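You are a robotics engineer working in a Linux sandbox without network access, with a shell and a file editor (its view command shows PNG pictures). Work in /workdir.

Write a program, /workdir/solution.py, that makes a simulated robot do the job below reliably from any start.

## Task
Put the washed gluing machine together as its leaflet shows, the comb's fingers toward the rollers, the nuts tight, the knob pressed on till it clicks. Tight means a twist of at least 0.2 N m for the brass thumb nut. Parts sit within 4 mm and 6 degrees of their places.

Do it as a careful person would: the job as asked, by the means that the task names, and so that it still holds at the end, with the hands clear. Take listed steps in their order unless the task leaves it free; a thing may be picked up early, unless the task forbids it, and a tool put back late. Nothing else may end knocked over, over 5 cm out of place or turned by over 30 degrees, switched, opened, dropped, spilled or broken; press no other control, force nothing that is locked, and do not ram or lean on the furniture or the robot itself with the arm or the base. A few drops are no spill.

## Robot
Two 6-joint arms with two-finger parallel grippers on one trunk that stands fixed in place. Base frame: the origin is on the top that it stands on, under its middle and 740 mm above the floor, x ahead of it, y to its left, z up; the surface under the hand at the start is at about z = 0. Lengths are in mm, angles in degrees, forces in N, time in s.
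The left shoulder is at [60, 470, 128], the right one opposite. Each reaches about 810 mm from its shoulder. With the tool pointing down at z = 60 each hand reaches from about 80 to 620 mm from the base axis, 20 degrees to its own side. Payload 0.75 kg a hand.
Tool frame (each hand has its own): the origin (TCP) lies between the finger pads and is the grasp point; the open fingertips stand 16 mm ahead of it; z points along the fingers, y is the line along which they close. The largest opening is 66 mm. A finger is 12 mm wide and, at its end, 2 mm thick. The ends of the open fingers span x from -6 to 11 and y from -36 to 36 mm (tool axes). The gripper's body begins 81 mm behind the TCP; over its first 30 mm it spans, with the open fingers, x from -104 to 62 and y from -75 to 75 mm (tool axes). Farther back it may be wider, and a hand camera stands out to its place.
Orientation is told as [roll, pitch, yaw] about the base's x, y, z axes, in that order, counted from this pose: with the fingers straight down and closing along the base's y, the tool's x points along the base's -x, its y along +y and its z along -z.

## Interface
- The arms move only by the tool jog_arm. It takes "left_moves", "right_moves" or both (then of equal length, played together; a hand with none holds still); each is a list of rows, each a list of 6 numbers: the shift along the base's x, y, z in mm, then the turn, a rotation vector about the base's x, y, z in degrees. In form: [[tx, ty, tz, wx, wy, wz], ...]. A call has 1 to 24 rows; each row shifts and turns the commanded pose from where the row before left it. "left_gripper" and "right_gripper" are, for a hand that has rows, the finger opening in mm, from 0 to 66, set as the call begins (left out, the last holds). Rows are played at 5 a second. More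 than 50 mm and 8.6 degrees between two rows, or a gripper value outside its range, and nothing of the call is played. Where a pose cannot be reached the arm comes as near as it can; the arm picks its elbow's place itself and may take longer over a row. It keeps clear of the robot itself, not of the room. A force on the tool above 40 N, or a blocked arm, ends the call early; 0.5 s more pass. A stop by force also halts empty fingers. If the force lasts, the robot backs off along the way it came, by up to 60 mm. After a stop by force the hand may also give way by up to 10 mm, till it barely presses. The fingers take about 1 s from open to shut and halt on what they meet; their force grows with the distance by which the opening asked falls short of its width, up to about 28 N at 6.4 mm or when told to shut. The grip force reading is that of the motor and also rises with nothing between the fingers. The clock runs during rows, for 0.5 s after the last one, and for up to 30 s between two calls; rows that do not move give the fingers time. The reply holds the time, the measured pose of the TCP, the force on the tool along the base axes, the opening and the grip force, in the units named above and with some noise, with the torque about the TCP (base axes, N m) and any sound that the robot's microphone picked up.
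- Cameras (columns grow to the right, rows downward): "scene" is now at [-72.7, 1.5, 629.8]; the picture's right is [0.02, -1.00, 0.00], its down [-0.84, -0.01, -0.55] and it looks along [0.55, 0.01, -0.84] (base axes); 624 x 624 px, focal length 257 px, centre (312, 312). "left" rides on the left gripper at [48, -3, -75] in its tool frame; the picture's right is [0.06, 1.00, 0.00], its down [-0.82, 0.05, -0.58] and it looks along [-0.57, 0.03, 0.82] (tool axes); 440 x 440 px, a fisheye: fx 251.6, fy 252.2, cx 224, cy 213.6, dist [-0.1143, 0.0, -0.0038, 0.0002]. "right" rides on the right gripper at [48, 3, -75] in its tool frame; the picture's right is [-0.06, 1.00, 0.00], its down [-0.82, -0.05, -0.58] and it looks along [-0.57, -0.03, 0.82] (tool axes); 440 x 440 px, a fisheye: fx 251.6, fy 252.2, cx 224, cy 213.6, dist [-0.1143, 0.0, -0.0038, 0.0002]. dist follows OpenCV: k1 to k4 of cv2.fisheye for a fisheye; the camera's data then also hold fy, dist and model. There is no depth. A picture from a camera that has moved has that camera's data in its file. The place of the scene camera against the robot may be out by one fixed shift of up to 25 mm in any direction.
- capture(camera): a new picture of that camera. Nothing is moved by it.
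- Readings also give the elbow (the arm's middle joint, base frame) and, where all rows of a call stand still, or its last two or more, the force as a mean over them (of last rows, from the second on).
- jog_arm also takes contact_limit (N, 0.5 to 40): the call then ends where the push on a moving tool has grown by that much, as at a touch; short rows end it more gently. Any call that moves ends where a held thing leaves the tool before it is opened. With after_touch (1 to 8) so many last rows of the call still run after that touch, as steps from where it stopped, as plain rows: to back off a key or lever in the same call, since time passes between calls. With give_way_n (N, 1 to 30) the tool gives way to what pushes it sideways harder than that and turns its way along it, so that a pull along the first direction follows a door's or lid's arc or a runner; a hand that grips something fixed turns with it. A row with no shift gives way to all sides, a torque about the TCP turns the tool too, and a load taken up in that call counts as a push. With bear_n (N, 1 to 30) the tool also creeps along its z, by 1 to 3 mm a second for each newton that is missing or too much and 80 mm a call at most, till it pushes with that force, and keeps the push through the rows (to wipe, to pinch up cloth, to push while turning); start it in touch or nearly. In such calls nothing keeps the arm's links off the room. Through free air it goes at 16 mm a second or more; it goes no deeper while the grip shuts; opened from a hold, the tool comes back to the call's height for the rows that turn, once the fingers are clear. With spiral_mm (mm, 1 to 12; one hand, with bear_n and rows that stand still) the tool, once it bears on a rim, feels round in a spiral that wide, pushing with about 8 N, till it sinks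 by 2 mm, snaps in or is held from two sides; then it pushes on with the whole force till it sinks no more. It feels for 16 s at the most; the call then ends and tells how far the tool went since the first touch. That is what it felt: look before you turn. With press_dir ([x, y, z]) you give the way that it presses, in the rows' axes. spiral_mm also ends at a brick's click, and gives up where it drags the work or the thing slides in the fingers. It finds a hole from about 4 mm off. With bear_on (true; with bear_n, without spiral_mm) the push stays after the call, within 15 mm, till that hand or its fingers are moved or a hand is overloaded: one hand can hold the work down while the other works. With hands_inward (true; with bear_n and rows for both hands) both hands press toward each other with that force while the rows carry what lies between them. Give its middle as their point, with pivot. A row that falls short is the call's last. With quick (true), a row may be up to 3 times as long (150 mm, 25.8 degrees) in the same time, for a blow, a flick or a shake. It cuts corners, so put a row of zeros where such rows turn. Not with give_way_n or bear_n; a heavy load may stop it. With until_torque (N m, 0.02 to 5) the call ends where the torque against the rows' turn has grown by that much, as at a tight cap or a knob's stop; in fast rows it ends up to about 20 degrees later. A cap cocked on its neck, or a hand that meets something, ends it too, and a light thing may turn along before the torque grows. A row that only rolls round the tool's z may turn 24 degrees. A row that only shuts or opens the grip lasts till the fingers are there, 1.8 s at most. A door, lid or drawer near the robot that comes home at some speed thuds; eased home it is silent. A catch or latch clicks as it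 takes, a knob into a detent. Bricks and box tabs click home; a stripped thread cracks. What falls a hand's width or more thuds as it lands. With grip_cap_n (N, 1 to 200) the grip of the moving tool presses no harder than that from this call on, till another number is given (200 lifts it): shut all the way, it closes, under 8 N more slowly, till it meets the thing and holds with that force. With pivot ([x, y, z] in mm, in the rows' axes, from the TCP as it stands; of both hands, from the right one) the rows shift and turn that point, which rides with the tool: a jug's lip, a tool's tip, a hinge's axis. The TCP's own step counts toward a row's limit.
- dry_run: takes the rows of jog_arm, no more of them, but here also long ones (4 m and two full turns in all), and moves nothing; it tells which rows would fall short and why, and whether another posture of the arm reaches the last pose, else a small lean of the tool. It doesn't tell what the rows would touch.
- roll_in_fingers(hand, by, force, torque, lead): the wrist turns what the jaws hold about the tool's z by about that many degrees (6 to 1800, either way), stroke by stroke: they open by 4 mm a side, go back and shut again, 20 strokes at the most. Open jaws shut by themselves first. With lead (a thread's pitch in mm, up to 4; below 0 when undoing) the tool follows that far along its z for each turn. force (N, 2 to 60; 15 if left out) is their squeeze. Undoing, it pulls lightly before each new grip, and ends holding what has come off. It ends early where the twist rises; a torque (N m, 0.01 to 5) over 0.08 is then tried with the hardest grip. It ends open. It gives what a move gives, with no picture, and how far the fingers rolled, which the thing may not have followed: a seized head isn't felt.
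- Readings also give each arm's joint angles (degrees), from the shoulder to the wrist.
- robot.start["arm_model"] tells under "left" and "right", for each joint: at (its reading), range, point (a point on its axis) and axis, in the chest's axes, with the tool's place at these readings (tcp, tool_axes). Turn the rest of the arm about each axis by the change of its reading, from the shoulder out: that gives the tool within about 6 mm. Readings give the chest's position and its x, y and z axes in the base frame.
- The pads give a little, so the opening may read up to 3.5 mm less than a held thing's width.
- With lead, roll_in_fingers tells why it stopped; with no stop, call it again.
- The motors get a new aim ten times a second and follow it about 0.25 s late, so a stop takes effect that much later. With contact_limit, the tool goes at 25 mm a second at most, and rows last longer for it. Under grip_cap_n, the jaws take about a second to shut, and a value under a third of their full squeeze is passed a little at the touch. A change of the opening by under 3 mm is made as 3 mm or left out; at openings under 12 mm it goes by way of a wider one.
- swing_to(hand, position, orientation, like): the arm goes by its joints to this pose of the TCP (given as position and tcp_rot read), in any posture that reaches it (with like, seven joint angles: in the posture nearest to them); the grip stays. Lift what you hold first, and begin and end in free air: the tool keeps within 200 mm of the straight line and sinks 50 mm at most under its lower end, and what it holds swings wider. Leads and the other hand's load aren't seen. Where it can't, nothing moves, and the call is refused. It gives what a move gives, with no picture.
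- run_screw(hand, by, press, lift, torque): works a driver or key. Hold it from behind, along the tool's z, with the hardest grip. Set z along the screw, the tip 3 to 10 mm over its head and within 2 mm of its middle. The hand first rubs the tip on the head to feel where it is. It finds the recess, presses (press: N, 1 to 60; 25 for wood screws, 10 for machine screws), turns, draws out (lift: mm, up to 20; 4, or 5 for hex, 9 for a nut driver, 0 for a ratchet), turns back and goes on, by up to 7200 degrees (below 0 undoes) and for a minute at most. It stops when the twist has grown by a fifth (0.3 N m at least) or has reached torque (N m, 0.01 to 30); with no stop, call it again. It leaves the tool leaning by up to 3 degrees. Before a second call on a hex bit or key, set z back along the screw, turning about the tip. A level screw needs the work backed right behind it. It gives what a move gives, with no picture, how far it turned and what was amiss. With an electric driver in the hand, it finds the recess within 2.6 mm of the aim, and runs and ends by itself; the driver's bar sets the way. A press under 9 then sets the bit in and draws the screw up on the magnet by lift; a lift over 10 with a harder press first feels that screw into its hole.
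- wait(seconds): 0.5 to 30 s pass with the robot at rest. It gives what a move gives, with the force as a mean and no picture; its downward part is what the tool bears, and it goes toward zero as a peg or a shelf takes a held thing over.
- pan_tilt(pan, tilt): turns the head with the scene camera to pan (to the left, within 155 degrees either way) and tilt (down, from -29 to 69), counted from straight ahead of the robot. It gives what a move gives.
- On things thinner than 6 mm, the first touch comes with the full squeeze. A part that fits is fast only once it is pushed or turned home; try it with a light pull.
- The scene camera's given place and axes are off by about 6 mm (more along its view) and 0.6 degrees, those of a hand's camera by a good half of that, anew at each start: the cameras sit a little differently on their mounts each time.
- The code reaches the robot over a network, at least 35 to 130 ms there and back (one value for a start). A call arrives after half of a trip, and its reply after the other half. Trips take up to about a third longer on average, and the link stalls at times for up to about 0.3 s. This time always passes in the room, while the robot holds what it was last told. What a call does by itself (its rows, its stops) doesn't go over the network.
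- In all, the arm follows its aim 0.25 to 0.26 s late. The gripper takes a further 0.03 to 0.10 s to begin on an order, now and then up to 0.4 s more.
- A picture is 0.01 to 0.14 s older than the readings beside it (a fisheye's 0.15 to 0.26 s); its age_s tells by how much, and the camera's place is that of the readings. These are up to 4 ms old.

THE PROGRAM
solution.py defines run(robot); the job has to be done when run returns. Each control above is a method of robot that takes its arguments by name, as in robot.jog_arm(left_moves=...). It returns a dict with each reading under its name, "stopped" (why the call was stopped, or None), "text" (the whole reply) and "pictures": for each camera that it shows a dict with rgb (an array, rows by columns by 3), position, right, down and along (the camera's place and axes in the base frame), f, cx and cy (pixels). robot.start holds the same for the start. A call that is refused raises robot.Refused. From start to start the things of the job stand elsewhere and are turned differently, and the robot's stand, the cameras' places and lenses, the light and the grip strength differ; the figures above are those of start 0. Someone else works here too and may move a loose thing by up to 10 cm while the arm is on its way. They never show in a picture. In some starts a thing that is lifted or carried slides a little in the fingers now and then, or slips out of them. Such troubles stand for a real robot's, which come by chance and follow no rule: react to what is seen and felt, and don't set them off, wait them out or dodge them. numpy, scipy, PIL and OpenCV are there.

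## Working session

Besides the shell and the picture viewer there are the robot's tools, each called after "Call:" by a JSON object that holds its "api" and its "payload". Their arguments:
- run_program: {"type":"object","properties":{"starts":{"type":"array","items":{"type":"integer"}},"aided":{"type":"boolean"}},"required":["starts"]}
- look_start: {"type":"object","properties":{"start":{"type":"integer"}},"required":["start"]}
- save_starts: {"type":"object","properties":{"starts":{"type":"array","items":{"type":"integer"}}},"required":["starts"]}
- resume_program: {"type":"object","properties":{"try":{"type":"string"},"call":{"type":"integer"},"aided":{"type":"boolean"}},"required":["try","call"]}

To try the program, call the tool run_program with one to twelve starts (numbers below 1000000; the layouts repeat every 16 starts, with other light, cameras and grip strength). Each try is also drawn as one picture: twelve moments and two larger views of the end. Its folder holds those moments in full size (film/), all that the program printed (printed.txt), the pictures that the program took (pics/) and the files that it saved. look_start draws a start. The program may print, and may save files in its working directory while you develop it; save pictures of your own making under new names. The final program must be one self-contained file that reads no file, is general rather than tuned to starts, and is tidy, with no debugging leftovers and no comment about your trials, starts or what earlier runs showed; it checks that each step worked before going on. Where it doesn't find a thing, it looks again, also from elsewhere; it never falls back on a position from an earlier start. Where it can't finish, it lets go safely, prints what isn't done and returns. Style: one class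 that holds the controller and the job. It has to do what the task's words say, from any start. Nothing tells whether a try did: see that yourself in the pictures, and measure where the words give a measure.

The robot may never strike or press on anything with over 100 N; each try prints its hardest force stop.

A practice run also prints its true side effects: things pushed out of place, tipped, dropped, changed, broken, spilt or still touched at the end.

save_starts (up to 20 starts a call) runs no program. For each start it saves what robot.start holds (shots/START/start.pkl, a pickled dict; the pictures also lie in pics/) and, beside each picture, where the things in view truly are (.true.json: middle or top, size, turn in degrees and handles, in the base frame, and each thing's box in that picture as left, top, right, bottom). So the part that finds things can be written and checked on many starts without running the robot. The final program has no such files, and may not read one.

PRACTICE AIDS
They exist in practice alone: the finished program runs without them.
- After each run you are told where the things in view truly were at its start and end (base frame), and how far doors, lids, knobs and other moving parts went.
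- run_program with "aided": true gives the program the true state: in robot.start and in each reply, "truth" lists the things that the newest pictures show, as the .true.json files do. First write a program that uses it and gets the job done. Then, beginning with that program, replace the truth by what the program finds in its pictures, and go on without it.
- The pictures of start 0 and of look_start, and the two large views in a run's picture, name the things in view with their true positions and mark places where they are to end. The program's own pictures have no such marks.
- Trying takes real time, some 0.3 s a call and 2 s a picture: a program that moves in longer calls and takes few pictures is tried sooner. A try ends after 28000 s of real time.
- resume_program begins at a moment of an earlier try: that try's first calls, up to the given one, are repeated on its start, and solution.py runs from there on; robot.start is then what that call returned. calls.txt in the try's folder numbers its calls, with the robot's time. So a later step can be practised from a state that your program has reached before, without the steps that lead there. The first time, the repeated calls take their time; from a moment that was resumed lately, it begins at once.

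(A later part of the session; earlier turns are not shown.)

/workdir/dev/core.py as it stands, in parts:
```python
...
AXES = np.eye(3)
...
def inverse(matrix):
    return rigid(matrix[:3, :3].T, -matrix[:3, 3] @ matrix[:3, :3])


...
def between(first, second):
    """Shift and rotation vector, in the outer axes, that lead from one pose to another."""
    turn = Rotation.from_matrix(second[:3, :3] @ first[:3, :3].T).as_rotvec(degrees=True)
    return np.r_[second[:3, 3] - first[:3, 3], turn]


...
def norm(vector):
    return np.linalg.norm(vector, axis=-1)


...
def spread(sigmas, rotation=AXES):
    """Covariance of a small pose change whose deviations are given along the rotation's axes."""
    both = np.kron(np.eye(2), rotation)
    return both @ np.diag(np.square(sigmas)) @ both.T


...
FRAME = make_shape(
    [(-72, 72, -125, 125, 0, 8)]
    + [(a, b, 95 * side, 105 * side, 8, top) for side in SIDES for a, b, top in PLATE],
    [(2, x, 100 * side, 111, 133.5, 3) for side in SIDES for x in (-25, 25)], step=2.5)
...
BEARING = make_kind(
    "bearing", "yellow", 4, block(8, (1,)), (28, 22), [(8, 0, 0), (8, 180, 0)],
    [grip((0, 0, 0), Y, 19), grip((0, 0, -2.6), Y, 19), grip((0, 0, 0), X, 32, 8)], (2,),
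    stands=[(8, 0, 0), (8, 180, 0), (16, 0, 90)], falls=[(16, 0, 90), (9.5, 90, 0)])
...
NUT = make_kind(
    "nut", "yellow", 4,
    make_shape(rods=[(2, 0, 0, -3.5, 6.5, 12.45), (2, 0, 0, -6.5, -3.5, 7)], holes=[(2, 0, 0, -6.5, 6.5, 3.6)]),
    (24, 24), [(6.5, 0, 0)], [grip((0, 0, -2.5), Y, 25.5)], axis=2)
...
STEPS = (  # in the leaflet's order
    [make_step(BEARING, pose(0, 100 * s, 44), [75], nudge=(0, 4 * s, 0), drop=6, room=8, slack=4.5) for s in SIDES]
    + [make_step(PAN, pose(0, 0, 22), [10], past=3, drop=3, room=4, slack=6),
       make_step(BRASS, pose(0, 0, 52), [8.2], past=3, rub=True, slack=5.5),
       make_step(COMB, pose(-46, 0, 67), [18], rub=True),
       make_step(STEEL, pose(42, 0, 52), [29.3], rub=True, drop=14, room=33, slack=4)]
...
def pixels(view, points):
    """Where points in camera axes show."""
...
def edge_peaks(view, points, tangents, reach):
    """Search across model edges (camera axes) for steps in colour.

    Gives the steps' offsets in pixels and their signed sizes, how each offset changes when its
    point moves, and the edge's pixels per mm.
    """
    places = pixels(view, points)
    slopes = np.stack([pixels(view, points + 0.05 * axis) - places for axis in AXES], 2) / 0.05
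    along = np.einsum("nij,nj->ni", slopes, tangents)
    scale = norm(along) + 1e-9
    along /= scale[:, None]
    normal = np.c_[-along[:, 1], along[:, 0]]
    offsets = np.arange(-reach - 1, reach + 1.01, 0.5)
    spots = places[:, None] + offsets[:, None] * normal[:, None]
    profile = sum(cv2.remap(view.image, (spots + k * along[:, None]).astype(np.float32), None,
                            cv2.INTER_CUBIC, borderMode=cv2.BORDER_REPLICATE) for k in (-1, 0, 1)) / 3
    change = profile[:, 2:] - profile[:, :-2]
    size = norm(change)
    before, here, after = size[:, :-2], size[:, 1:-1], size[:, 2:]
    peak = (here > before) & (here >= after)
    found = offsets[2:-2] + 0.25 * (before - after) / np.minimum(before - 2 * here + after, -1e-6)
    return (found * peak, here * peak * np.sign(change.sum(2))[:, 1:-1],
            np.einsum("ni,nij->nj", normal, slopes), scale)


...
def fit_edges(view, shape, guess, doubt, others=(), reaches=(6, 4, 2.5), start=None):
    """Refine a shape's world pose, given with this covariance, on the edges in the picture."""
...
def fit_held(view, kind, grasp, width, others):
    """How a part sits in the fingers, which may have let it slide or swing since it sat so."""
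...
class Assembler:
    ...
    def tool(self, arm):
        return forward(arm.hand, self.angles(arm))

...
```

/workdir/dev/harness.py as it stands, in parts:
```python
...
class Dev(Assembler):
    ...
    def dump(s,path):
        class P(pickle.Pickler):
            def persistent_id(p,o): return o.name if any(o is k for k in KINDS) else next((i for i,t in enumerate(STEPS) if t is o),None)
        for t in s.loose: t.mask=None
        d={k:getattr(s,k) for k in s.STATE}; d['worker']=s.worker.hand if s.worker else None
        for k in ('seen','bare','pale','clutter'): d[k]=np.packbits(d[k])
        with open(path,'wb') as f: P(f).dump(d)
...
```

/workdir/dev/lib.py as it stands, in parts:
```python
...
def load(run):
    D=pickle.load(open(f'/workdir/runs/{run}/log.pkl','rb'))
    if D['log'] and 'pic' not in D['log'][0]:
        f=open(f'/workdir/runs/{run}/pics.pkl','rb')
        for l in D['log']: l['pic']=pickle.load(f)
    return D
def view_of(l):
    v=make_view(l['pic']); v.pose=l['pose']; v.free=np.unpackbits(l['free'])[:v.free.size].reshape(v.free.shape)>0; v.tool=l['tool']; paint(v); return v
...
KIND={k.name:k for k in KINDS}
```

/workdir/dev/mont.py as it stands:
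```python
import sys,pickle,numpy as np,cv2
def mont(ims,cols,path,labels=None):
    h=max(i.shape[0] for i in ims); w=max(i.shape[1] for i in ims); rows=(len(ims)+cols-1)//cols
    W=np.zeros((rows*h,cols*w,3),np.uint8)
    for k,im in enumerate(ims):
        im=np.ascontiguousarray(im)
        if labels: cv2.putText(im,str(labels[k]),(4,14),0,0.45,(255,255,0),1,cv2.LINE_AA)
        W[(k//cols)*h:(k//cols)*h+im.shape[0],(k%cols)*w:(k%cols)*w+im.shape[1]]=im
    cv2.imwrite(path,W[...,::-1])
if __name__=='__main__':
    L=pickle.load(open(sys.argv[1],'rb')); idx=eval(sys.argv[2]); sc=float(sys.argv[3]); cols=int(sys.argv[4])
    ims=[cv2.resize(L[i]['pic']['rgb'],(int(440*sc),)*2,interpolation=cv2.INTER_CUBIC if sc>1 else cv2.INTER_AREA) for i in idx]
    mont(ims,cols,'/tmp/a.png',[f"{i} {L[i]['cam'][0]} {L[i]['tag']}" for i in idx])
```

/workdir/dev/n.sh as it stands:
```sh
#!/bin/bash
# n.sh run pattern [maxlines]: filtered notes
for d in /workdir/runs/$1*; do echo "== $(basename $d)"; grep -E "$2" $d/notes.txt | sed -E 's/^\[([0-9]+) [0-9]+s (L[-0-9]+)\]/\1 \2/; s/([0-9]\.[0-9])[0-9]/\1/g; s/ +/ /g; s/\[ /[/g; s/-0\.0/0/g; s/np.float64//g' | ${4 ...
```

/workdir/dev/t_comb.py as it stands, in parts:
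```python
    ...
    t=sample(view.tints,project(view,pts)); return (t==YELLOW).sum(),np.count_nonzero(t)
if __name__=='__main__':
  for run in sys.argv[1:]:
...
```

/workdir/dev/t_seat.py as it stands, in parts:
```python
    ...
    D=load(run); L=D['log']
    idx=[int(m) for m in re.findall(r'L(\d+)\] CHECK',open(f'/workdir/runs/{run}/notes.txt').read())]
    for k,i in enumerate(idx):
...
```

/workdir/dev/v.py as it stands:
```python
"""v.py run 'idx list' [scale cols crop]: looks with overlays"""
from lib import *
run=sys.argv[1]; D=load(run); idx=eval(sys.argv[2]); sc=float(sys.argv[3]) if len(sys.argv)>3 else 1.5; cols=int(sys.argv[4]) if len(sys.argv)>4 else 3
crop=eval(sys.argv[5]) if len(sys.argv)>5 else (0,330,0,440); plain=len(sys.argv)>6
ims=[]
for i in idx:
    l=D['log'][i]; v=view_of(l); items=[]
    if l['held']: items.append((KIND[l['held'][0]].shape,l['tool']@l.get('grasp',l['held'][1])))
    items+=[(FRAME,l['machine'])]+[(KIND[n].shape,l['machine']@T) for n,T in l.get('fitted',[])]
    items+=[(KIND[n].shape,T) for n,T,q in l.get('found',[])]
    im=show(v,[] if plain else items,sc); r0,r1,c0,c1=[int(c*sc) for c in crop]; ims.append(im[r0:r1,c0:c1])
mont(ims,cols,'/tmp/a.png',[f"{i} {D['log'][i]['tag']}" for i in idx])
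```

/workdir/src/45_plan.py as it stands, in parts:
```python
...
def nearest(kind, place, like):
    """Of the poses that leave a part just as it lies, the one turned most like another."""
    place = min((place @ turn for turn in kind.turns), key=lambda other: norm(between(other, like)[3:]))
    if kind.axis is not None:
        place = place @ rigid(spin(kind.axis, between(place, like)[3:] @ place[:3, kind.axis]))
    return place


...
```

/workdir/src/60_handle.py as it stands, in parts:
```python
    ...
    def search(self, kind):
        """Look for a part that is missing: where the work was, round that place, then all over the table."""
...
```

```bash
cd /workdir/dev; ./n.sh 040_start69 "." 2000 | sed -n '/===== 14/,$p' | head -70; ./n.sh 040_start69 "." 2000 | sed -n '/===== 5 /,/DONE 6/p' | grep -vE "line_up|refit|scan"
```

```text
679 L187 ===== 14 nut
679 L187 PLAN nut right 17.1 False [370.8 -525.0 6.3] tool z [0 0.0 -1.0] x [-0.9 0.2 0.0]
682 L188 scan [array([-3.2, 2.0, -0.2, 0, -0.3, 0])]
682 L188 refit 0.7 [0.0 0.0 -0.1 0 -0.3 0]
685 L188 line_up 2 [0.1 -0.2 -0.6] [-0.1 0.0 0.2]
686 L189 refit 0.6 [1.0 -0.3 0.6 0.0 -0.1 0.0]
687 L189 miss [-0.2 0.7 -1.0 -0.1 0 0.1]
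688 L189 gap 24.5 32.9
690 L190 hold 0.8 71 [0 0.3 -0.2 0.2 2.5 0] frame 0.0 0
693 L191 hold 0.8 71 [0.1 0.0 -0.2 0.3 -0.4 0] frame 0.6 92
695 L191 set [0.6 -1.1 0.2 0.0 -0.1 -0.5]
699 L192 PLAN nut left 1.3 True [150.4 -1.3 7.1] tool z [0 0 -1.0] x [-0.2 0.9 0]
700 L192 TEXT [-0.5 -3.2 7.1 0.2 -4.3 0.1] []
702 L193 scan [array([0.5, 0.2, -0.9, 0.3, 0, 0])]
702 L193 refit 0.6 [0 0 -0.2 0.2 0.0 0]
706 L193 line_up 3 [-0.4 0.2 1.8] [-0.3 0 -0.5]
707 L194 refit 0.5 [0 0.2 -0.4 -0.1 0 0.0]
709 L194 miss [-2.3 0.3 0.3 -0.1 0 -0.7]
710 L194 gap 24.5 33.1
712 L195 hold 0.7 68 [-0.5 -0.1 -1.6 0.1 1.9 0] frame 0.6 251
714 L196 hold 0.7 65 [0.8 0.1 -1.9 -0.2 0.9 0.0] frame 0.6 339
716 L197 hold 0.7 65 [0.4 0 -0.6 -0.1 0.8 0.0] frame 0.6 410
721 L197 line_up 4 [1.4 -0.5 0.0] [-0.1 -0.2 0.1]
723 L198 hold 0.7 64 [0.1 0 -0.3 0 3.8 0] frame 0.6 385
723 L198 PECK False [0.0 0.0 0.0] [0.0 -0.7 13.2 3.0 0.8 0.1] short 2.3 [1.0, 1.0, 15.3]
726 L198 line_up 2 [-0.6 0.3 -1.2] [-0.1 0.1 -0.7]
728 L199 hold 0.7 64 [0 0.0 0 -0.1 1.7 0.0] frame 0.6 408
728 L199 PECK False [0.0 0.0 0.0] [1.0 -0.8 13.1 0.9 -0.2 0.8] short 1.8 [-0.2, 1.5, 14.0]
731 L199 line_up 2 [0.0 0.3 -0.7] [0.1 0.1 -0.2]
733 L200 hold 0.6 64 [0.1 0 -0.3 0 2.5 0] frame 0.6 419
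733 L200 PECK False [0.5 0.0 0.0] [0.5 -0.6 13.2 1.5 0 0.4] short 2.1 [-0.6, 2.7, 14.0]
738 L200 line_up 4 [0.3 0 0.7] [-0.1 0.0 0]
740 L201 hold 0.6 64 [0 0.0 -0.1 0.0 1.1 0] frame 0.5 433
740 L201 PECK False [-0.6 0.4 0.0] [-0.2 -0.8 13.2 0.3 -0.1 0.2] short 1.8 [-0.5, 1.8, 13.1]
743 L201 line_up 2 [0 -0.5 -1.0] [0 0 -0.1]
745 L202 hold 0.6 64 [0 0 -0.1 0.2 1.7 0] frame 0.5 438
745 L202 PECK False [0.1 -0.9 0.0] [0.8 -1.8 13.5 0.6 0.2 0.2] short 2.1 [-1.1, 2.2, 13.9]
746 L202 SETBACK the nut has swung round in the fingers do:1934 mount:1705 start_nut:1768 insert:1675 peck:1646 check_hold:1632
748 L203 hold 0.6 64 [-0.1 0 0.1 0.0 0.8 0] frame 0.5 429
750 L204 hold 0.7 66 [-0.7 -0.1 1.9 0 0.4 0.0] frame 0.6 208
752 L204 set [1.6 -0.2 -0.7 0.0 0 -0.2]
759 L206 ===== 14 nut
759 L206 PLAN nut left 2.5 True [153.2 -0.6 6.1] tool z [0 0 -1.0] x [-0.2 0.9 0.0]
760 L206 TEXT [-0.5 -3.0 6.8 0.2 -4.2 -0.7] []
762 L207 scan [array([-0.5, -0.1, 0.5, 0, 0.1, 0.0])]
762 L207 refit 0.5 [0 0.2 0.4 -0.5 0.0 0.0]
764 L207 line_up 1 [-0.2 -0.6 0.5] [-0.1 -0.2 0.2]
765 L208 refit 0.6 [-0.4 0.0 -0.3 -0.9 -0.3 0.1]
766 L208 miss [-1.5 0.4 -0.3 0.2 0.8 0]
767 L208 gap 24.3 33.5
769 L209 hold 0.7 69 [-0.9 -0.1 0 0.0 3.0 0.0] frame 0.6 240
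771 L210 hold 0.6 68 [0.8 0 -1.7 0.2 0.5 0] frame 0.7 347
773 L211 hold 0.7 67 [0.5 0.1 -1.2 0.0 0.3 0.0] frame 0.6 380
776 L211 line_up 3 [0.3 -0.1 0.4] [0.0 0.1 0.0]
778 L212 hold 0.7 67 [0.2 0.1 -0.3 0.0 1.8 0.0] frame 0.6 386
778 L212 PECK False [0.0 0.0 0.0] [0 -0.2 13.9 0.6 0.3 0.0] short 2.6 [-0.5, 0.6, 14.3]
781 L212 line_up 2 [0.2 -0.5 -1.0] [0 -0.1 -0.4]
783 L213 hold 0.7 67 [-0.1 -0.1 -0.3 -0.1 3.3 0.0] frame 0.6 389
783 L213 PECK False [0.0 0.0 0.0] [0.1 -0.3 13.7 2.1 1.1 0.5] short 2.8 [-1.5, 2.4, 14.9]
787 L213 line_up 3 [0.0 0.6 -0.8] [0.1 0.1 -0.3]
789 L214 hold 0.7 66 [0.3 0.0 -0.7 -0.1 2.6 0.0] frame 0.6 399
789 L214 PECK False [0.5 0.0 0.0] [0.3 -0.2 13.7 1.5 0.6 0.5] short 2.6 [-0.7, 2.1, 15.2]
793 L214 line_up 3 [-0.6 -0.2 0.6] [-0.2 0.0 -0.1]
795 L215 hold 0.6 66 [-0.1 -0.2 0.3 0.1 1.2 0] frame 0.6 412
795 L215 PECK False [-0.6 0.4 0.0] [0.3 -0.3 13.1 0.2 0.2 0.3] short 1.7 [-1.2, 4.3, 15.0]
796 L215 SETBACK the nut has swung round in the fingers do:1934 mount:1705 start_nut:1768 insert:1675 peck:1646 check_hold:1632
798 L216 hold 0.7 66 [-0.1 0 0.4 0.2 0.8 0] frame 0.6 394
800 L217 hold 0.7 68 [-1.0 0.0 2.0 0 -0.2 0.0] frame 0.6 284
802 L217 set [-1.8 -0.7 -0.1 -0.2 0.1 -0.2]
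809 L219 ===== 14 nut
196 L65 ===== 5 steel roller
196 L65 PLAN steel roller left 5.6 True [318.4 282.4 24.3] tool z [0 -0.3 -0.9] x [0.0 0.9 -0.3]
204 L67 miss [0.3 2.2 -0.1 0 -1.0 -0.2]
205 L67 gap 29.2 32.8
207 L68 hold 0.5 193 [0.0 -0.1 -2.6 0.0 0.8 0.1] frame 0.6 345
209 L69 hold 0.6 189 [0.0 -0.1 -1.0 0 0.9 -0.1] frame 0.7 22
211 L70 hold 0.5 190 [0 0 0.0 0.0 -0.2 0.0] frame 0.6 208
215 L71 hold 0.5 196 [0.0 0.0 -0.2 0.0 -2.0 0.1] frame 0.7 214
215 L71 PECK False [0.0 0.0 0.0] [0.3 -0.4 23.4 -2.2 0.1 0.1] short -1.5 [-0.2, 1.4, 0.9]
217 L72 hold 0.5 182 [0 0.0 -0.2 0.0 -5.0 0.1] frame 0.6 185
217 L72 PECK True [0.0 0.0 0.0] [0.4 -0.3 15.2 -6.4 0.2 0] short -1.4 [3.6, -4.6, 3.3]
223 L73 hold 0.6 183 [0.0 0.0 0.0 0 -1.0 -0.2] frame 0.7 227
223 L73 PECK False [0.0 0.0 0.0] [0.2 -0.2 25.1 -1.0 0.5 -0.3] short -2.0 [-0.5, 1.7, 0.8]
225 L74 hold 0.5 182 [3.8 0.0 -1.0 0 -7.1 -0.1] frame 0.7 233
225 L74 PECK True [0.0 0.0 0.0] [0.4 1.1 16.5 -7.9 0.6 0.0] short 2.7 [5.1, -9.1, 2.2]
226 L74 SETBACK the steel roller has swung round in the fingers do:1934 mount:1705 put_in:1695 insert:1675 peck:1646 check_hold:1632
228 L75 hold 0.5 181 [-1.0 -0.1 0.3 0 0.0 -0.1] frame 0.3 52
231 L76 hold 0.5 186 [-0.6 0 0.5 0.0 -0.1 0.1] frame 0.4 382
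233 L76 set [3.1 -4.9 4.8 -0.5 -0.9 -0.3]
239 L78 ===== 5 steel roller
239 L78 PLAN steel roller left 5.7 True [316.8 272.5 24.3] tool z [0 -0.3 -0.9] x [0.1 0.9 -0.3]
249 L80 miss [-0.6 2.1 0 0.0 -0.2 0]
250 L80 gap 29.0 32.6
252 L81 hold 0.5 195 [-0.5 -0.2 -2.5 -0.1 0.1 -0.4] frame 0.6 346
254 L82 hold 0.5 193 [0 0 -1.1 0 0.9 -0.1] frame 0.7 29
256 L83 hold 0.5 194 [0.1 0.0 0.3 0.0 0.0 0.1] frame 0.7 207
261 L84 hold 0.5 197 [-0.8 0.0 -0.2 0.0 -1.4 0.2] frame 0.7 216
261 L84 PECK False [0.0 0.0 0.0] [0.3 -0.3 23.4 -1.3 0.1 0] short -3.3 [0.6, -0.9, 1.4]
263 L85 hold 0.5 177 [6.3 0.6 1.1 0.1 -10.2 0.6] frame 0.6 177
263 L85 PECK True [0.0 0.0 0.0] [1.0 2.2 13.3 -11.4 0.2 -0.5] short 6.3 [6.5, -9.0, 1.9]
266 L85 TEXT [-1.1 -4.9 6.1 1.3 -2.8 -0.3] []
270 L85 TEXT [-2.1 -6.0 7.0 0.8 -3.0 -0.5] []
271 L86 hold 0.6 190 [-1.1 -0.5 -2.0 0.0 -9.3 -0.3] frame 0.6 255
271 L86 PECK False [0.0 0.0 0.0] [0.0 -0.8 17.1 -8.5 0.3 0.0] short 4.4 [7.6, -8.0, -0.1]
272 L86 TEXT [-2.0 -5.7 6.3 0.7 -2.4 -0.6] []
273 L87 hold 0.6 190 [-0.4 0.0 0.0 0 0.1 0] frame 0.7 220
273 L87 PECK True [0.0 0.0 0.0] [0.1 -1.9 16.8 -8.4 0.1 0] short 4.1 [9.8, -8.1, 0.8]
274 L87 SETBACK the steel roller has swung round in the fingers do:1934 mount:1705 put_in:1695 insert:1675 peck:1646 check_hold:1632
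275 L87 TEXT [-2.2 -6.1 5.7 0.5 -2.0 -0.8] []
276 L88 hold 0.3 181 [-0.6 0 -5.0 0 4.7 0] frame 0.4 229
278 L89 hold 0.5 260 [-2.6 -0.1 10.4 0.0 -26.6 -0.2] frame 0.6 203
280 L89 set [1.7 -2.8 1.9 0.3 -0.5 0.5]
287 L91 ===== 5 steel roller
287 L91 PLAN steel roller right 0.5 True [172.7 -2.8 12.2] tool z [0 0.0 -1.0] x [0.0 -1.0 0]
294 L93 miss [0.1 0.2 -0.3 0.1 -0.3 0.0]
295 L93 gap 29.0 32.9
297 L94 hold 0.7 197 [-0.6 0.5 -0.9 0.0 -1.1 0.0] frame 0.8 81
299 L95 hold 0.7 195 [0 0 -0.4 0.0 0 0] frame 0.7 138
301 L96 hold 0.7 194 [0.2 0 0.0 0.0 -0.2 0] frame 0.7 274
307 L97 hold 0.7 194 [-0.1 0 0.0 0.0 0.3 -0.2] frame 0.7 288
307 L97 PECK False [0.0 0.0 0.0] [-0.3 0.3 23.3 0.1 0.2 0.6] short -5.5 [0.6, 0.4, 0.0]
309 L98 hold 0.7 194 [-0.2 0 -0.3 0 0.1 0.2] frame 0.7 295
309 L98 LOW [0.0 -0.2 13.5 0.1 0.1 0.2] short 13.8 [0.6, 0.9, -0.2]
314 L99 CHECK [1.0 -1.0 -2.1 -0.2 0.0 -0.1] -1.5
314 L99 DONE 6 call 314 wall 776
```

```bash
cd /workdir/dev; ./n.sh 040_start69 "PECK|=====|PLAN" 2000 | sed -n '/===== 13/,$p' | cut -c1-110 | head -60; python v.py 040_start69 "[197,198,201,215]" 3 4 "(130,300,150,300)"
```

```text
569 L173 ===== 13 nut
569 L173 PLAN nut left 3.6 True [130.6 -89.0 6.6] tool z [0.0 0.0 -1.0] x [0.5 0.8 0.0]
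597 L180 PECK False [0.0 0.0 0.0] [0.3 0.7 7.8 3.0 1.7 -0.1] short -2.9 [1.8, -2.3, 10.5]
679 L187 ===== 14 nut
679 L187 PLAN nut right 17.1 False [370.8 -525.0 6.3] tool z [0 0.0 -1.0] x [-0.9 0.2 0.0]
699 L192 PLAN nut left 1.3 True [150.4 -1.3 7.1] tool z [0 0 -1.0] x [-0.2 0.9 0]
723 L198 PECK False [0.0 0.0 0.0] [0.0 -0.7 13.2 3.0 0.8 0.1] short 2.3 [1.0, 1.0, 15.3]
728 L199 PECK False [0.0 0.0 0.0] [1.0 -0.8 13.1 0.9 -0.2 0.8] short 1.8 [-0.2, 1.5, 14.0]
733 L200 PECK False [0.5 0.0 0.0] [0.5 -0.6 13.2 1.5 0 0.4] short 2.1 [-0.6, 2.7, 14.0]
740 L201 PECK False [-0.6 0.4 0.0] [-0.2 -0.8 13.2 0.3 -0.1 0.2] short 1.8 [-0.5, 1.8, 13.1]
745 L202 PECK False [0.1 -0.9 0.0] [0.8 -1.8 13.5 0.6 0.2 0.2] short 2.1 [-1.1, 2.2, 13.9]
759 L206 ===== 14 nut
759 L206 PLAN nut left 2.5 True [153.2 -0.6 6.1] tool z [0 0 -1.0] x [-0.2 0.9 0.0]
778 L212 PECK False [0.0 0.0 0.0] [0 -0.2 13.9 0.6 0.3 0.0] short 2.6 [-0.5, 0.6, 14.3]
783 L213 PECK False [0.0 0.0 0.0] [0.1 -0.3 13.7 2.1 1.1 0.5] short 2.8 [-1.5, 2.4, 14.9]
789 L214 PECK False [0.5 0.0 0.0] [0.3 -0.2 13.7 1.5 0.6 0.5] short 2.6 [-0.7, 2.1, 15.2]
795 L215 PECK False [-0.6 0.4 0.0] [0.3 -0.3 13.1 0.2 0.2 0.3] short 1.7 [-1.2, 4.3, 15.0]
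809 L219 ===== 14 nut
809 L219 PLAN nut left 2.5 True [150.4 -1.2 6.3] tool z [0 0 -1.0] x [0.0 1.0 0]
831 L225 PECK False [0.0 0.0 0.0] [0 -0.5 13.4 4.8 2.7 0.2] short 3.1 [0.4, 0.0, 13.3]
845 L229 ===== 14 nut
845 L229 PLAN nut left 2.6 True [152.3 -2.3 6.6] tool z [0 0 -1.0] x [0.0 1.0 0]
865 L235 PECK False [0.0 0.0 0.0] [0.5 -0.3 13.6 1.5 1.2 0] short 2.5 [0.2, 0.7, 13.6]
871 L236 PECK False [0.0 0.0 0.0] [-0.1 -0.9 13.8 1.6 0.8 0.3] short 2.7 [-1.2, 1.3, 13.9]
885 L240 ===== 14 nut
885 L240 PLAN nut left 2.5 True [152.3 -4.0 6.1] tool z [0 0 -1.0] x [-0.2 0.9 0]
907 L246 PECK False [0.0 0.0 0.0] [0.2 0.4 13.5 0.1 0.1 0] short 2.1 [0.0, 4.0, 13.3]
913 L247 PECK False [0.0 0.0 0.0] [-0.2 1.0 9.3 2.3 1.1 0] short -1.5 [-1.3, 1.2, 12.8]
918 L248 PECK False [0.5 0.0 0.0] [0.6 -0.2 13.9 0 0.0 0.3] short 2.4 [-1.2, 4.2, 15.4]
923 L249 PECK False [-0.6 0.4 0.0] [0.2 -0.5 13.9 -0.2 0.0 0.5] short 2.5 [0.5, 1.9, 13.7]
928 L250 PECK False [0.1 -0.9 0.0] [0.2 -1.1 13.8 -0.7 -0.3 0.0] short 2.5 [-0.7, 2.9, 14.5]
933 L251 PECK False [0.5 0.9 0.0] [1.4 0 14.1 -0.2 0.0 0.2] short 2.7 [-1.7, 3.4, 14.8]
940 L252 PECK False [-1.1 -0.3 0.0] [-1.5 0.0 13.7 -0.2 0.0 0.1] short 2.3 [-1.3, 4.4, 14.5]
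945 L253 PECK False [1.1 -0.6 0.0] [2.0 -1.6 14.0 -0.2 0 0.3] short 2.5 [-1.0, 2.6, 13.1]
950 L254 PECK False [-0.5 1.3 0.0] [-0.7 1.5 9.4 1.8 1.0 0.1] short -1.5 [-1.4, 0.8, 12.2]
956 L255 PECK False [-0.6 -1.4 0.0] [0.7 -2.2 13.3 0.3 0.2 0.4] short 1.9 [-0.3, 3.2, 14.0]
961 L256 PECK False [1.5 0.7 0.0] [2.0 -0.7 13.5 0.0 0.5 0.6] short 2.1 [-1.9, 3.2, 13.2]
975 L260 ===== 14 nut
975 L260 PLAN nut left 2.5 True [152.7 -5.0 6.8] tool z [0.0 0 -1.0] x [-0.2 0.9 0]
994 L266 PECK False [0.0 0.0 0.0] [1.1 -0.3 13.5 3.3 2.3 0.1] short 2.9 [1.1, 0.9, 13.9]
999 L267 PECK False [0.0 0.0 0.0] [0.8 -1.5 13.3 2.3 0.9 0.8] short 2.4 [-1.9, 2.9, 13.6]
```

View /tmp/a.png

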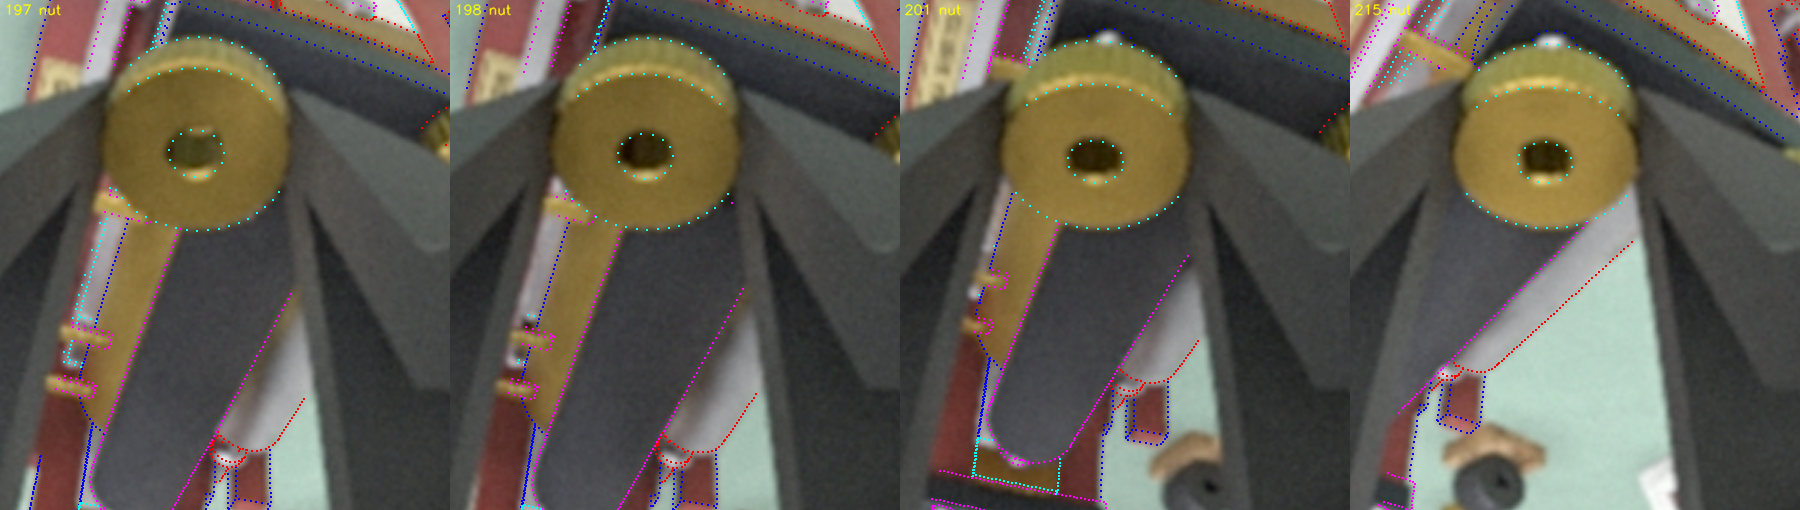

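```bash
cd /workdir/dev; cat > t_bias.py <<'E'
from lib import *
import core, re, os
orig=core.edge_peaks
def make(gamma):
    def edge_peaks(view, points, tangents, reach):
        places = pixels(view, points)
        slopes = np.stack([pixels(view, points + 0.05 * axis) - places for axis in AXES], 2) / 0.05
        along = np.einsum("nij,nj->ni", slopes, tangents)
        scale = norm(along) + 1e-9
        along /= scale[:, None]
        normal = np.c_[-along[:, 1], along[:, 0]]
        offsets = np.arange(-reach - 1, reach + 1.01, 0.5)
        spots = places[:, None] + offsets[:, None] * normal[:, None]
        if getattr(view,'g',None)!=gamma: view.g=gamma; view.lin=cv2.GaussianBlur((view.rgb+6)**gamma,(0,0),0.6)
        profile = sum(cv2.remap(view.lin, (spots + k * along[:, None]).astype(np.float32), None,
                                cv2.INTER_CUBIC, borderMode=cv2.BORDER_REPLICATE) for k in (-1, 0, 1)) / 3
        change = profile[:, 2:] - profile[:, :-2]
        size = norm(change)
        before, here, after = size[:, :-2], size[:, 1:-1], size[:, 2:]
        peak = (here > before) & (here >= after)
        found = offsets[2:-2] + 0.25 * (before - after) / np.minimum(before - 2 * here + after, -1e-6)
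        root=16*np.maximum(profile,1)**(0.5/gamma); strength=norm(root[:,3:-1]-root[:,1:-3])
        return (found * peak, strength * peak * np.sign(change.sum(2))[:, 1:-1],
                np.einsum("ni,nij->nj", normal, slopes), scale)
    return edge_peaks
if __name__=='__main__':
  rows=[]
  for d in sorted(glob.glob('/workdir/runs/037*')+glob.glob('/workdir/runs/040*')):
    run=os.path.basename(d); notes=open(d+'/notes.txt').read()
    D=load(run); L=D['log']
    for m in re.finditer(r'L(\d+)\] PECK',notes):
        i=int(m[1]); l=L[i]
        if l['tag']!='nut': continue
        j=i
        while L[j-1]['held']: j-=1
        out=[]
        for gamma in (0.5,1,2.2):
            core.edge_peaks=make(gamma); r=[]
            for k in (j,i):
                lk=L[k]; v=view_of(lk); oth=[(KIND[n].shape,lk['machine']@T) for n,T in lk['fitted']]
                g=lk['grasp']
                for _ in range(3): g,f=fit_held(v,NUT,g,25,[(FRAME,lk['machine'])]+oth)
                r.append(g)
            M=lk['machine']
            for _ in range(2): M=fit_edges(v,FRAME,M,spread((1,1,1,.3,.3,.3)),oth+[(NUT.shape,v.tool@g)],(4,2.5)).pose
            p=(inverse(M)@v.tool@g)[:3,3]; seat=STEPS[len(lk['fitted'])].seat[:3,3]
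            out.append((*(p-seat),r[1][2,3]-r[0][2,3],r[0][2,3],f.score))
        rows.append((run,i,np.array(out)))
        print(run[-2:],i,*['| %.1f %.1f %.1f dz%.1f z%.1f s%.2f'%tuple(o) for o in out],flush=True) if i%3==0 else None
  pickle.dump(rows,open('/tmp/bias.pkl','wb'))
  A=np.array([r[2] for r in rows]); on=A[:,0,2]<10
  for k in range(3): print(k,'on',A[on,k].mean(0),A[on,k].std(0),'\n  off',A[~on,k].mean(0),A[~on,k].std(0),on.sum(),(~on).sum())
E
time python t_bias.py
```

```text
48 222 | -0.7 0.6 8.4 dz-2.1 z14.1 s0.80 | -0.4 0.3 7.9 dz-1.4 z13.7 s0.79 | 0.1 -0.3 6.7 dz-0.0 z13.1 s0.75
48 249 | -0.3 -0.8 8.6 dz-2.2 z12.3 s0.79 | -0.2 -0.5 7.8 dz-1.2 z11.8 s0.85 | 0.6 -0.1 6.4 dz0.4 z11.1 s0.78
49 207 | -0.7 -0.8 7.9 dz-2.0 z14.2 s0.66 | -1.2 -1.0 7.8 dz-1.6 z13.5 s0.68 | -1.3 -1.0 7.5 dz-0.5 z12.3 s0.68
50 171 | 0.1 -1.3 13.4 dz-2.3 z10.5 s0.75 | 0.3 -1.6 12.6 dz-1.2 z9.9 s0.76 | 0.8 -2.4 10.8 dz0.9 z9.1 s0.76
51 156 | 1.8 -2.2 11.7 dz-0.2 z12.6 s0.76 | 1.8 -2.2 11.8 dz-0.0 z12.3 s0.77 | 1.8 -2.2 11.8 dz0.0 z11.8 s0.76
51 189 | -0.3 -0.3 7.9 dz-1.2 z12.3 s0.85 | -0.3 -0.3 7.8 dz-0.8 z11.9 s0.83 | -0.3 -0.2 7.4 dz-0.0 z11.1 s0.77
51 207 | -0.3 -0.8 8.2 dz-1.0 z12.4 s0.82 | -0.4 -0.6 7.9 dz-0.6 z12.2 s0.83 | -0.5 -0.2 6.9 dz0.2 z11.8 s0.76
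52 153 | 0.1 -1.4 12.5 dz-1.4 z12.4 s0.79 | 0.1 -1.6 12.2 dz-1.0 z12.1 s0.79 | 0.2 -1.8 11.7 dz-0.2 z11.4 s0.79
52 165 | -0.3 0.6 8.5 dz-2.3 z11.7 s0.85 | -0.3 0.4 8.2 dz-1.8 z11.3 s0.84 | -0.2 0.3 7.8 dz-1.1 z10.6 s0.79
52 186 | -1.0 0.8 8.5 dz-2.6 z8.9 s0.77 | -0.7 0.5 7.9 dz-1.8 z8.6 s0.79 | -0.1 -0.2 6.5 dz-0.2 z8.0 s0.78
69 180 | -0.2 0.9 8.7 dz-1.1 z11.8 s0.74 | -0.1 0.8 8.6 dz-0.5 z11.2 s0.75 | -0.4 0.7 8.2 dz0.5 z10.3 s0.68
69 198 | 0.2 -1.2 13.8 dz-2.8 z10.3 s0.76 | 0.1 -1.4 13.1 dz-1.8 z9.7 s0.77 | -0.2 -2.1 10.9 dz0.4 z8.7 s0.74
69 201 | 0.1 -1.2 13.8 dz-3.3 z10.3 s0.68 | -0.1 -1.4 12.9 dz-2.2 z9.7 s0.69 | -0.2 -2.5 10.6 dz0.4 z8.7 s0.66
69 213 | 0.3 -0.4 14.1 dz-3.9 z13.0 s0.75 | 0.4 -0.9 13.0 dz-2.3 z12.2 s0.76 | 0.7 -1.8 10.7 dz0.4 z11.1 s0.74
69 225 | -0.0 -0.7 14.5 dz-4.0 z13.1 s0.79 | -0.0 -1.2 13.3 dz-2.5 z12.5 s0.80 | 0.1 -2.1 11.0 dz0.0 z11.5 s0.80
69 246 | -0.0 0.4 13.8 dz-2.9 z11.5 s0.76 | -0.0 -0.0 12.9 dz-1.8 z10.9 s0.76 | -0.0 -0.7 10.9 dz0.5 z9.7 s0.76
69 249 | 0.4 -0.8 14.1 dz-3.0 z11.5 s0.76 | 0.5 -1.3 13.0 dz-1.7 z10.9 s0.77 | 0.7 -2.2 10.8 dz0.8 z9.7 s0.77
69 252 | -1.3 -0.4 14.0 dz-2.9 z11.5 s0.74 | -1.1 -0.9 12.8 dz-1.6 z10.9 s0.75 | -1.1 -1.7 10.2 dz1.1 z9.7 s0.74
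69 255 | 0.6 -2.6 13.6 dz-3.0 z11.5 s0.73 | 0.8 -3.1 12.6 dz-1.6 z10.9 s0.76 | 1.1 -4.0 10.7 dz0.8 z9.7 s0.76
69 267 | 0.6 -1.7 14.1 dz-3.7 z13.8 s0.70 | 0.8 -2.2 13.0 dz-2.4 z13.2 s0.75 | 1.1 -3.1 10.8 dz0.0 z12.1 s0.78
70 207 | -0.3 0.3 8.1 dz-1.4 z12.4 s0.78 | -0.1 0.0 7.6 dz-0.8 z12.1 s0.77 | 0.2 -0.6 6.7 dz0.4 z11.6 s0.74
71 225 | 0.1 0.7 8.3 dz-0.4 z12.2 s0.81 | 0.1 0.6 8.1 dz-0.0 z11.9 s0.81 | 0.1 0.4 7.7 dz0.6 z11.3 s0.80
71 255 | -1.0 -0.7 8.0 dz-0.9 z12.5 s0.76 | -1.0 -0.7 7.9 dz-0.4 z12.0 s0.76 | -1.1 -0.8 7.2 dz0.6 z11.0 s0.70
73 198 | -0.3 -0.6 8.8 dz-1.5 z14.3 s0.73 | -0.4 -0.4 8.0 dz-0.8 z14.0 s0.78 | -0.6 -0.3 6.4 dz0.2 z13.5 s0.75
75 180 | -1.1 1.0 9.1 dz-3.4 z12.7 s0.70 | -0.7 0.6 8.3 dz-2.3 z12.2 s0.76 | 0.0 -0.3 6.4 dz-0.1 z11.3 s0.80
75 210 | -0.5 -0.9 5.8 dz-1.5 z11.1 s0.68 | -0.2 -0.6 5.1 dz-1.0 z10.9 s0.67 | 0.3 -0.1 3.7 dz-0.0 z10.8 s0.62
76 168 | -0.1 -0.8 8.3 dz-1.3 z13.9 s0.77 | -0.1 -0.6 8.0 dz-0.7 z13.4 s0.77 | 0.0 -0.6 7.7 dz-0.2 z12.7 s0.74
76 186 | 0.3 -0.8 8.5 dz-1.5 z11.4 s0.84 | 0.5 -0.7 8.0 dz-1.0 z11.0 s0.85 | 1.0 -0.4 7.0 dz0.2 z10.3 s0.73
0 on [-0.34  0.07  8.37 -1.35 12.74  0.76] [0.32 0.71 0.70 1.28 1.22 0.05] 
  off [ 0.59 -0.98 13.38 -2.72 12.00  0.74] [0.70 0.95 1.09 1.08 1.20 0.05] 43 37
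1 on [-0.29  0.01  7.97 -0.75 12.32  0.77] [0.34 0.56 0.59 1.16 1.20 0.05] 
  off [ 0.70 -1.33 12.56 -1.65 11.46  0.76] [0.72 0.99 0.76 0.71 1.20 0.04] 43 37
2 on [-0.14 -0.11  7.02  0.33 11.64  0.74] [0.45 0.37 0.76 1.03 1.22 0.04] 
  off [ 0.84 -2.02 10.88  0.31 10.52  0.76] [0.81 1.10 0.49 0.56 1.26 0.03] 43 37
real	1m30.962s
user	1m26.905s
sys	0m1.808s
```

```bash
cd /workdir/dev; cat > t_bias2.py <<'E'
from t_bias import *
from multiprocessing import Pool
G=(0.5,1.4,2)
def one(d):
    run=os.path.basename(d); notes=open(d+'/notes.txt').read(); rows=[]
    D=load(run); L=D['log']
    for m in re.finditer(r'L(\d+)\] (PECK|CHECK)(.*)',notes):
        i=int(m[1]); l=L[i]; n=len(l['fitted'])
        if l['tag'] in('nut','knob') and m[2]=='PECK': continue
        out=[]
        for gamma in G:
            core.edge_peaks=make(gamma)
            v=view_of(l); M=l['machine']; oth=[(KIND[a].shape,M@T) for a,T in l['fitted']]
            if m[2]=='PECK':
                k=KIND[l['held'][0]]; g=l['grasp']; st=STEPS[n]
                for _ in range(2): g,f=fit_held(v,k,g,l['gap'],[(FRAME,M)]+oth)
                j=i
                while L[j-1]['held']: j-=1
                v0=view_of(L[j]); g0=L[j]['grasp']
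                for _ in range(2): g0,f0=fit_held(v0,k,g0,l['gap'],[(FRAME,M)]+oth)
                for _ in range(2): F=fit_edges(v,FRAME,M,spread((1,1,1,.3,.3,.3)),oth+[(k.shape,v.tool@g)],(4,2.5)); M=F.pose
                P=inverse(M)@v.tool@g; dz=g[2,3]-g0[2,3]
            else:
                st=STEPS[n-1]; k=st.kind; dz=0
                for _ in range(2): F=fit_edges(v,FRAME,M,spread((1,1,1,.3,.3,.3)),oth,(4,2.5)); M=F.pose
                P=M@st.seat
                for _ in range(2): f=fit_edges(v,k.shape,P,spread((1,2,3,2,2,1)),[(FRAME,M)]+oth[:-1]); P=f.pose
                P=inverse(M)@P
            e=between(nearest(k,st.seat,P),P)
            out.append((*e,dz,f.score,F.score))
        passed=m[2]=='CHECK' or float(re.search(r'short (\S+)',m[3])[1])<-st.past
        rows.append((run,i,m[2],k.name+('U' if n>8 and k is BEARING else ''),passed,np.array(out)))
    return rows
rows=sum(Pool(2).map(one,sorted(glob.glob('/workdir/runs/037*')+glob.glob('/workdir/runs/040*'))),[])
pickle.dump(rows,open('/tmp/bias2.pkl','wb'))
for key in sorted({r[2:5] for r in rows}):
    A=np.array([r[5] for r in rows if r[2:5]==key])
    if len(A)<4: continue
    print(*key,len(A))
    for k,g in enumerate(G): print('   ',g,np.median(A[:,k],0)[[0,1,2,6,7,8]],'sd',A[:,k].std(0)[[0,1,2,3,4,6]])
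E
time python t_bias2.py
```

```text
CHECK bearing True 33
    0.5 [-0.00 -0.26  0.59  0.00  0.68  0.71] sd [0.35 0.50 0.73 0.81 0.59 0.00]
    1.4 [ 0.03 -0.28  0.04  0.00  0.69  0.72] sd [0.30 0.46 0.82 1.10 0.50 0.00]
    2 [ 0.00 -0.16 -0.11  0.00  0.66  0.71] sd [0.33 0.43 1.00 1.28 0.49 0.00]
CHECK bearingU True 26
    0.5 [ 0.36 -0.01  0.49  0.00  0.70  0.72] sd [0.52 0.40 1.30 1.14 0.48 0.00]
    1.4 [0.31 0.04 0.43 0.00 0.70 0.72] sd [0.63 0.41 1.37 1.32 0.51 0.00]
    2 [0.37 0.03 0.45 0.00 0.68 0.71] sd [0.71 0.42 1.38 1.29 0.55 0.00]
CHECK brass roller True 16
    0.5 [ 0.62 -0.57 -0.25  0.00  0.69  0.68] sd [0.36 1.09 0.57 0.39 0.00 0.00]
    1.4 [ 0.96 -0.64 -1.02  0.00  0.71  0.71] sd [0.31 1.09 0.28 0.29 0.00 0.00]
    2 [ 1.17 -0.67 -1.46  0.00  0.70  0.72] sd [0.31 1.09 0.16 0.26 0.00 0.00]
CHECK cap bar True 25
    0.5 [ 0.94 -0.00 -0.80  0.00  0.74  0.77] sd [0.74 0.35 1.26 0.44 1.04 0.00]
    1.4 [ 0.66  0.07 -0.72  0.00  0.72  0.79] sd [0.70 0.36 1.12 0.56 1.47 0.00]
    2 [ 0.61  0.00 -0.40  0.00  0.71  0.78] sd [0.67 0.37 1.14 0.41 1.87 0.00]
CHECK comb True 14
    0.5 [-0.19 -0.40  0.37  0.00  0.75  0.69] sd [0.50 0.49 0.42 0.24 0.62 0.00]
    1.4 [-0.03 -0.39  0.01  0.00  0.83  0.72] sd [0.39 0.46 0.24 0.22 0.41 0.00]
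    2 [ 0.05 -0.37 -0.11  0.00  0.84  0.72] sd [0.36 0.45 0.17 0.19 0.37 0.00]
CHECK knob True 10
    0.5 [-0.08 -0.32 -0.40  0.00  0.44  0.74] sd [0.73 1.67 1.99 1.75 0.00 0.00]
    1.4 [-0.47  0.29 -0.99  0.00  0.45  0.73] sd [0.69 1.67 2.23 2.00 0.00 0.00]
    2 [-0.57  0.49 -1.28  0.00  0.44  0.72] sd [0.74 1.64 2.19 2.03 0.00 0.00]
CHECK pan True 16
    0.5 [ 0.50 -0.37  0.58  0.00  0.70  0.65] sd [0.43 0.64 0.49 0.21 0.36 0.00]
    1.4 [ 0.68 -0.07 -0.14  0.00  0.78  0.68] sd [0.40 0.68 0.20 0.19 0.25 0.00]
    2 [ 0.80 -0.03 -0.38  0.00  0.79  0.68] sd [0.40 0.69 0.09 0.23 0.22 0.00]
CHECK rubber roller True 14
    0.5 [ 1.15 -0.54 -1.56  0.00  0.79  0.70] sd [0.45 0.71 0.41 0.39 0.00 0.00]
    1.4 [ 0.85 -0.59 -1.22  0.00  0.76  0.71] sd [0.50 0.69 0.64 0.42 0.00 0.00]
    2 [ 0.52 -0.55 -0.88  0.00  0.74  0.72] sd [0.69 0.65 1.27 0.82 0.00 0.00]
CHECK spacer True 28
    0.5 [-0.28 -0.09  1.72  0.00  0.68  0.74] sd [0.45 0.53 0.66 0.66 0.66 0.00]
    1.4 [-0.15 -0.13  0.96  0.00  0.71  0.74] sd [0.39 0.55 0.56 0.76 0.55 0.00]
    2 [-0.11 -0.11  0.62  0.00  0.72  0.72] sd [0.36 0.55 0.62 0.75 0.56 0.00]
CHECK steel roller True 14
    0.5 [ 1.27 -1.25 -2.46  0.00  0.46  0.72] sd [0.45 0.75 0.67 0.82 0.00 0.00]
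    1.4 [ 1.25 -1.26 -2.65  0.00  0.45  0.73] sd [0.48 0.73 0.79 0.96 0.00 0.00]
    2 [ 1.19 -1.28 -2.62  0.00  0.44  0.73] sd [0.49 0.72 0.82 1.01 0.00 0.00]
PECK bearing True 32
    0.5 [ 0.44 -0.10 67.60 -0.18  0.72  0.72] sd [0.52 0.29 0.91 0.81 1.03 0.71]
    1.4 [ 0.20 -0.11 67.50 -0.03  0.72  0.73] sd [0.47 0.26 1.00 0.84 1.00 0.70]
    2 [ 0.11 -0.10 67.30  0.12  0.68  0.73] sd [0.51 0.27 1.07 0.87 1.03 0.68]
PECK bearingU True 26
    0.5 [ 0.54 -0.17 10.13 -0.18  0.69  0.71] sd [0.47 0.28 1.20 0.52 1.09 0.35]
    1.4 [ 0.13 -0.23 10.48 -0.22  0.70  0.72] sd [0.51 0.27 1.22 0.59 0.96 0.27]
    2 [-0.03 -0.25 10.69 -0.16  0.69  0.71] sd [0.49 0.28 1.27 0.61 0.94 0.27]
PECK brass roller False 5
    0.5 [ 0.32 -1.61  4.56 -1.39  0.83  0.75] sd [0.15 1.21 1.04 0.94 0.00 0.54]
    1.4 [ 0.23 -1.71  4.36 -1.05  0.81  0.75] sd [0.17 1.29 0.75 0.98 0.00 0.38]
    2 [ 0.18 -1.84  4.22 -0.93  0.79  0.74] sd [0.17 1.37 0.73 0.99 0.00 0.39]
PECK brass roller True 16
    0.5 [-0.38  1.15  2.56 -1.13  0.76  0.73] sd [0.71 1.76 0.71 0.52 0.00 0.76]
    1.4 [-0.42  0.67  2.20 -1.07  0.78  0.75] sd [0.69 1.21 0.64 0.57 0.00 0.70]
    2 [-0.45  0.65  1.97 -0.97  0.78  0.75] sd [0.69 1.05 0.59 0.56 0.00 0.59]
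PECK cap bar False 12
    0.5 [0.39 0.36 9.30 0.66 0.74 0.78] sd [1.74 1.21 6.19 0.82 2.58 1.16]
    1.4 [0.17 0.44 9.57 0.66 0.77 0.79] sd [1.78 1.20 5.99 0.73 2.51 0.91]
    2 [-0.25  0.49  9.97  0.64  0.75  0.79] sd [1.82 1.25 5.91 0.67 2.48 0.84]
PECK cap bar True 54
    0.5 [ 0.35 -0.28  7.82  0.38  0.75  0.78] sd [0.60 0.61 5.76 0.46 1.40 1.17]
    1.4 [ 0.11 -0.29  8.19  0.44  0.79  0.78] sd [0.72 0.60 5.75 0.40 1.55 1.08]
    2 [-0.17 -0.31  8.43  0.38  0.77  0.78] sd [0.84 0.61 5.79 0.40 1.64 1.11]
PECK comb False 5
    0.5 [-0.19 -0.66 11.51 -1.46  0.56  0.72] sd [0.42 3.39 2.14 5.44 0.29 2.73]
    1.4 [ 0.07 -0.37 11.16 -1.53  0.60  0.72] sd [0.53 5.50 2.38 5.17 0.72 4.08]
    2 [ 0.21 -0.26 10.95 -6.82  0.60  0.71] sd [0.46 2.95 2.23 5.59 0.71 2.82]
PECK comb True 14
    0.5 [-0.74  0.74  9.61 -0.90  0.59  0.74] sd [0.49 0.98 2.58 0.46 0.38 0.99]
    1.4 [-0.29  0.78  9.34 -0.59  0.61  0.73] sd [0.39 1.06 2.76 0.52 1.06 0.92]
    2 [-0.14  0.75  9.09 -0.38  0.62  0.73] sd [0.34 1.07 2.76 0.48 1.22 1.98]
PECK pan False 9
    0.5 [ 0.23 -3.45  6.31  0.80  0.64  0.88] sd [1.14 2.02 0.68 0.60 0.73 0.78]
    1.4 [ 0.28 -1.65  6.26  0.50  0.61  0.89] sd [1.13 2.28 0.75 0.68 0.60 0.60]
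    2 [ 0.37 -0.59  6.26  0.31  0.60  0.89] sd [1.12 2.33 0.86 0.70 0.66 0.50]
PECK pan True 16
    0.5 [ 0.52 -0.13  4.79 -0.36  0.72  0.79] sd [0.69 1.38 0.85 0.42 0.38 1.31]
    1.4 [ 0.75 -0.06  4.49 -0.14  0.73  0.80] sd [0.79 1.38 0.83 0.48 0.57 1.27]
    2 [ 0.81 -0.14  4.35 -0.04  0.72  0.79] sd [0.81 1.22 0.85 0.50 0.64 1.19]
PECK rubber roller True 14
    0.5 [-0.01  0.25  0.73 -0.74  0.67  0.64] sd [0.57 1.72 1.11 0.41 0.00 0.59]
    1.4 [-0.05  0.11  0.66 -0.32  0.68  0.67] sd [0.50 1.20 1.17 0.41 0.00 0.63]
    2 [-0.09  0.28  0.72 -0.18  0.68  0.68] sd [0.48 1.22 1.10 0.41 0.00 0.56]
PECK spacer False 10
    0.5 [ 0.53  0.33 57.54 -0.21  0.67  0.74] sd [0.42 0.34 0.70 0.41 1.06 0.42]
    1.4 [ 0.69  0.34 57.15  0.06  0.69  0.75] sd [0.49 0.28 0.74 0.40 1.02 0.39]
    2 [ 0.52  0.29 56.87  0.11  0.68  0.74] sd [0.62 0.27 0.87 0.42 1.03 0.45]
PECK spacer True 28
    0.5 [ 0.18 -0.17 51.23 -0.06  0.66  0.73] sd [0.63 0.48 1.27 0.41 0.66 0.87]
    1.4 [ 0.24 -0.13 50.98 -0.02  0.69  0.73] sd [0.73 0.48 1.47 0.41 0.65 0.89]
    2 [ 0.27 -0.13 50.74  0.02  0.68  0.72] sd [0.77 0.46 1.63 0.40 0.67 0.96]
PECK steel roller False 17
    0.5 [ 0.24  0.82 22.46 -1.08  0.60  0.77] sd [0.38 1.75 4.43 3.23 0.00 1.38]
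    1.4 [ 0.12 -0.53 22.22 -0.65  0.59  0.78] sd [0.35 1.39 4.58 3.33 0.00 1.35]
    2 [ 0.05 -1.69 22.12 -0.15  0.58  0.76] sd [0.34 1.52 4.62 3.30 0.00 1.34]
PECK steel roller True 14
    0.5 [ 0.17  0.67 15.52 -0.54  0.67  0.77] sd [0.48 1.76 6.39 2.59 0.00 1.06]
    1.4 [ 0.05 -0.03 15.06 -0.31  0.68  0.78] sd [0.53 1.18 6.31 2.56 0.00 0.95]
    2 [ 0.01 -0.37 14.87 -0.14  0.68  0.77] sd [0.52 1.10 6.14 2.52 0.00 0.96]
real	6m17.257s
user	11m9.664s
sys	0m3.506s
```

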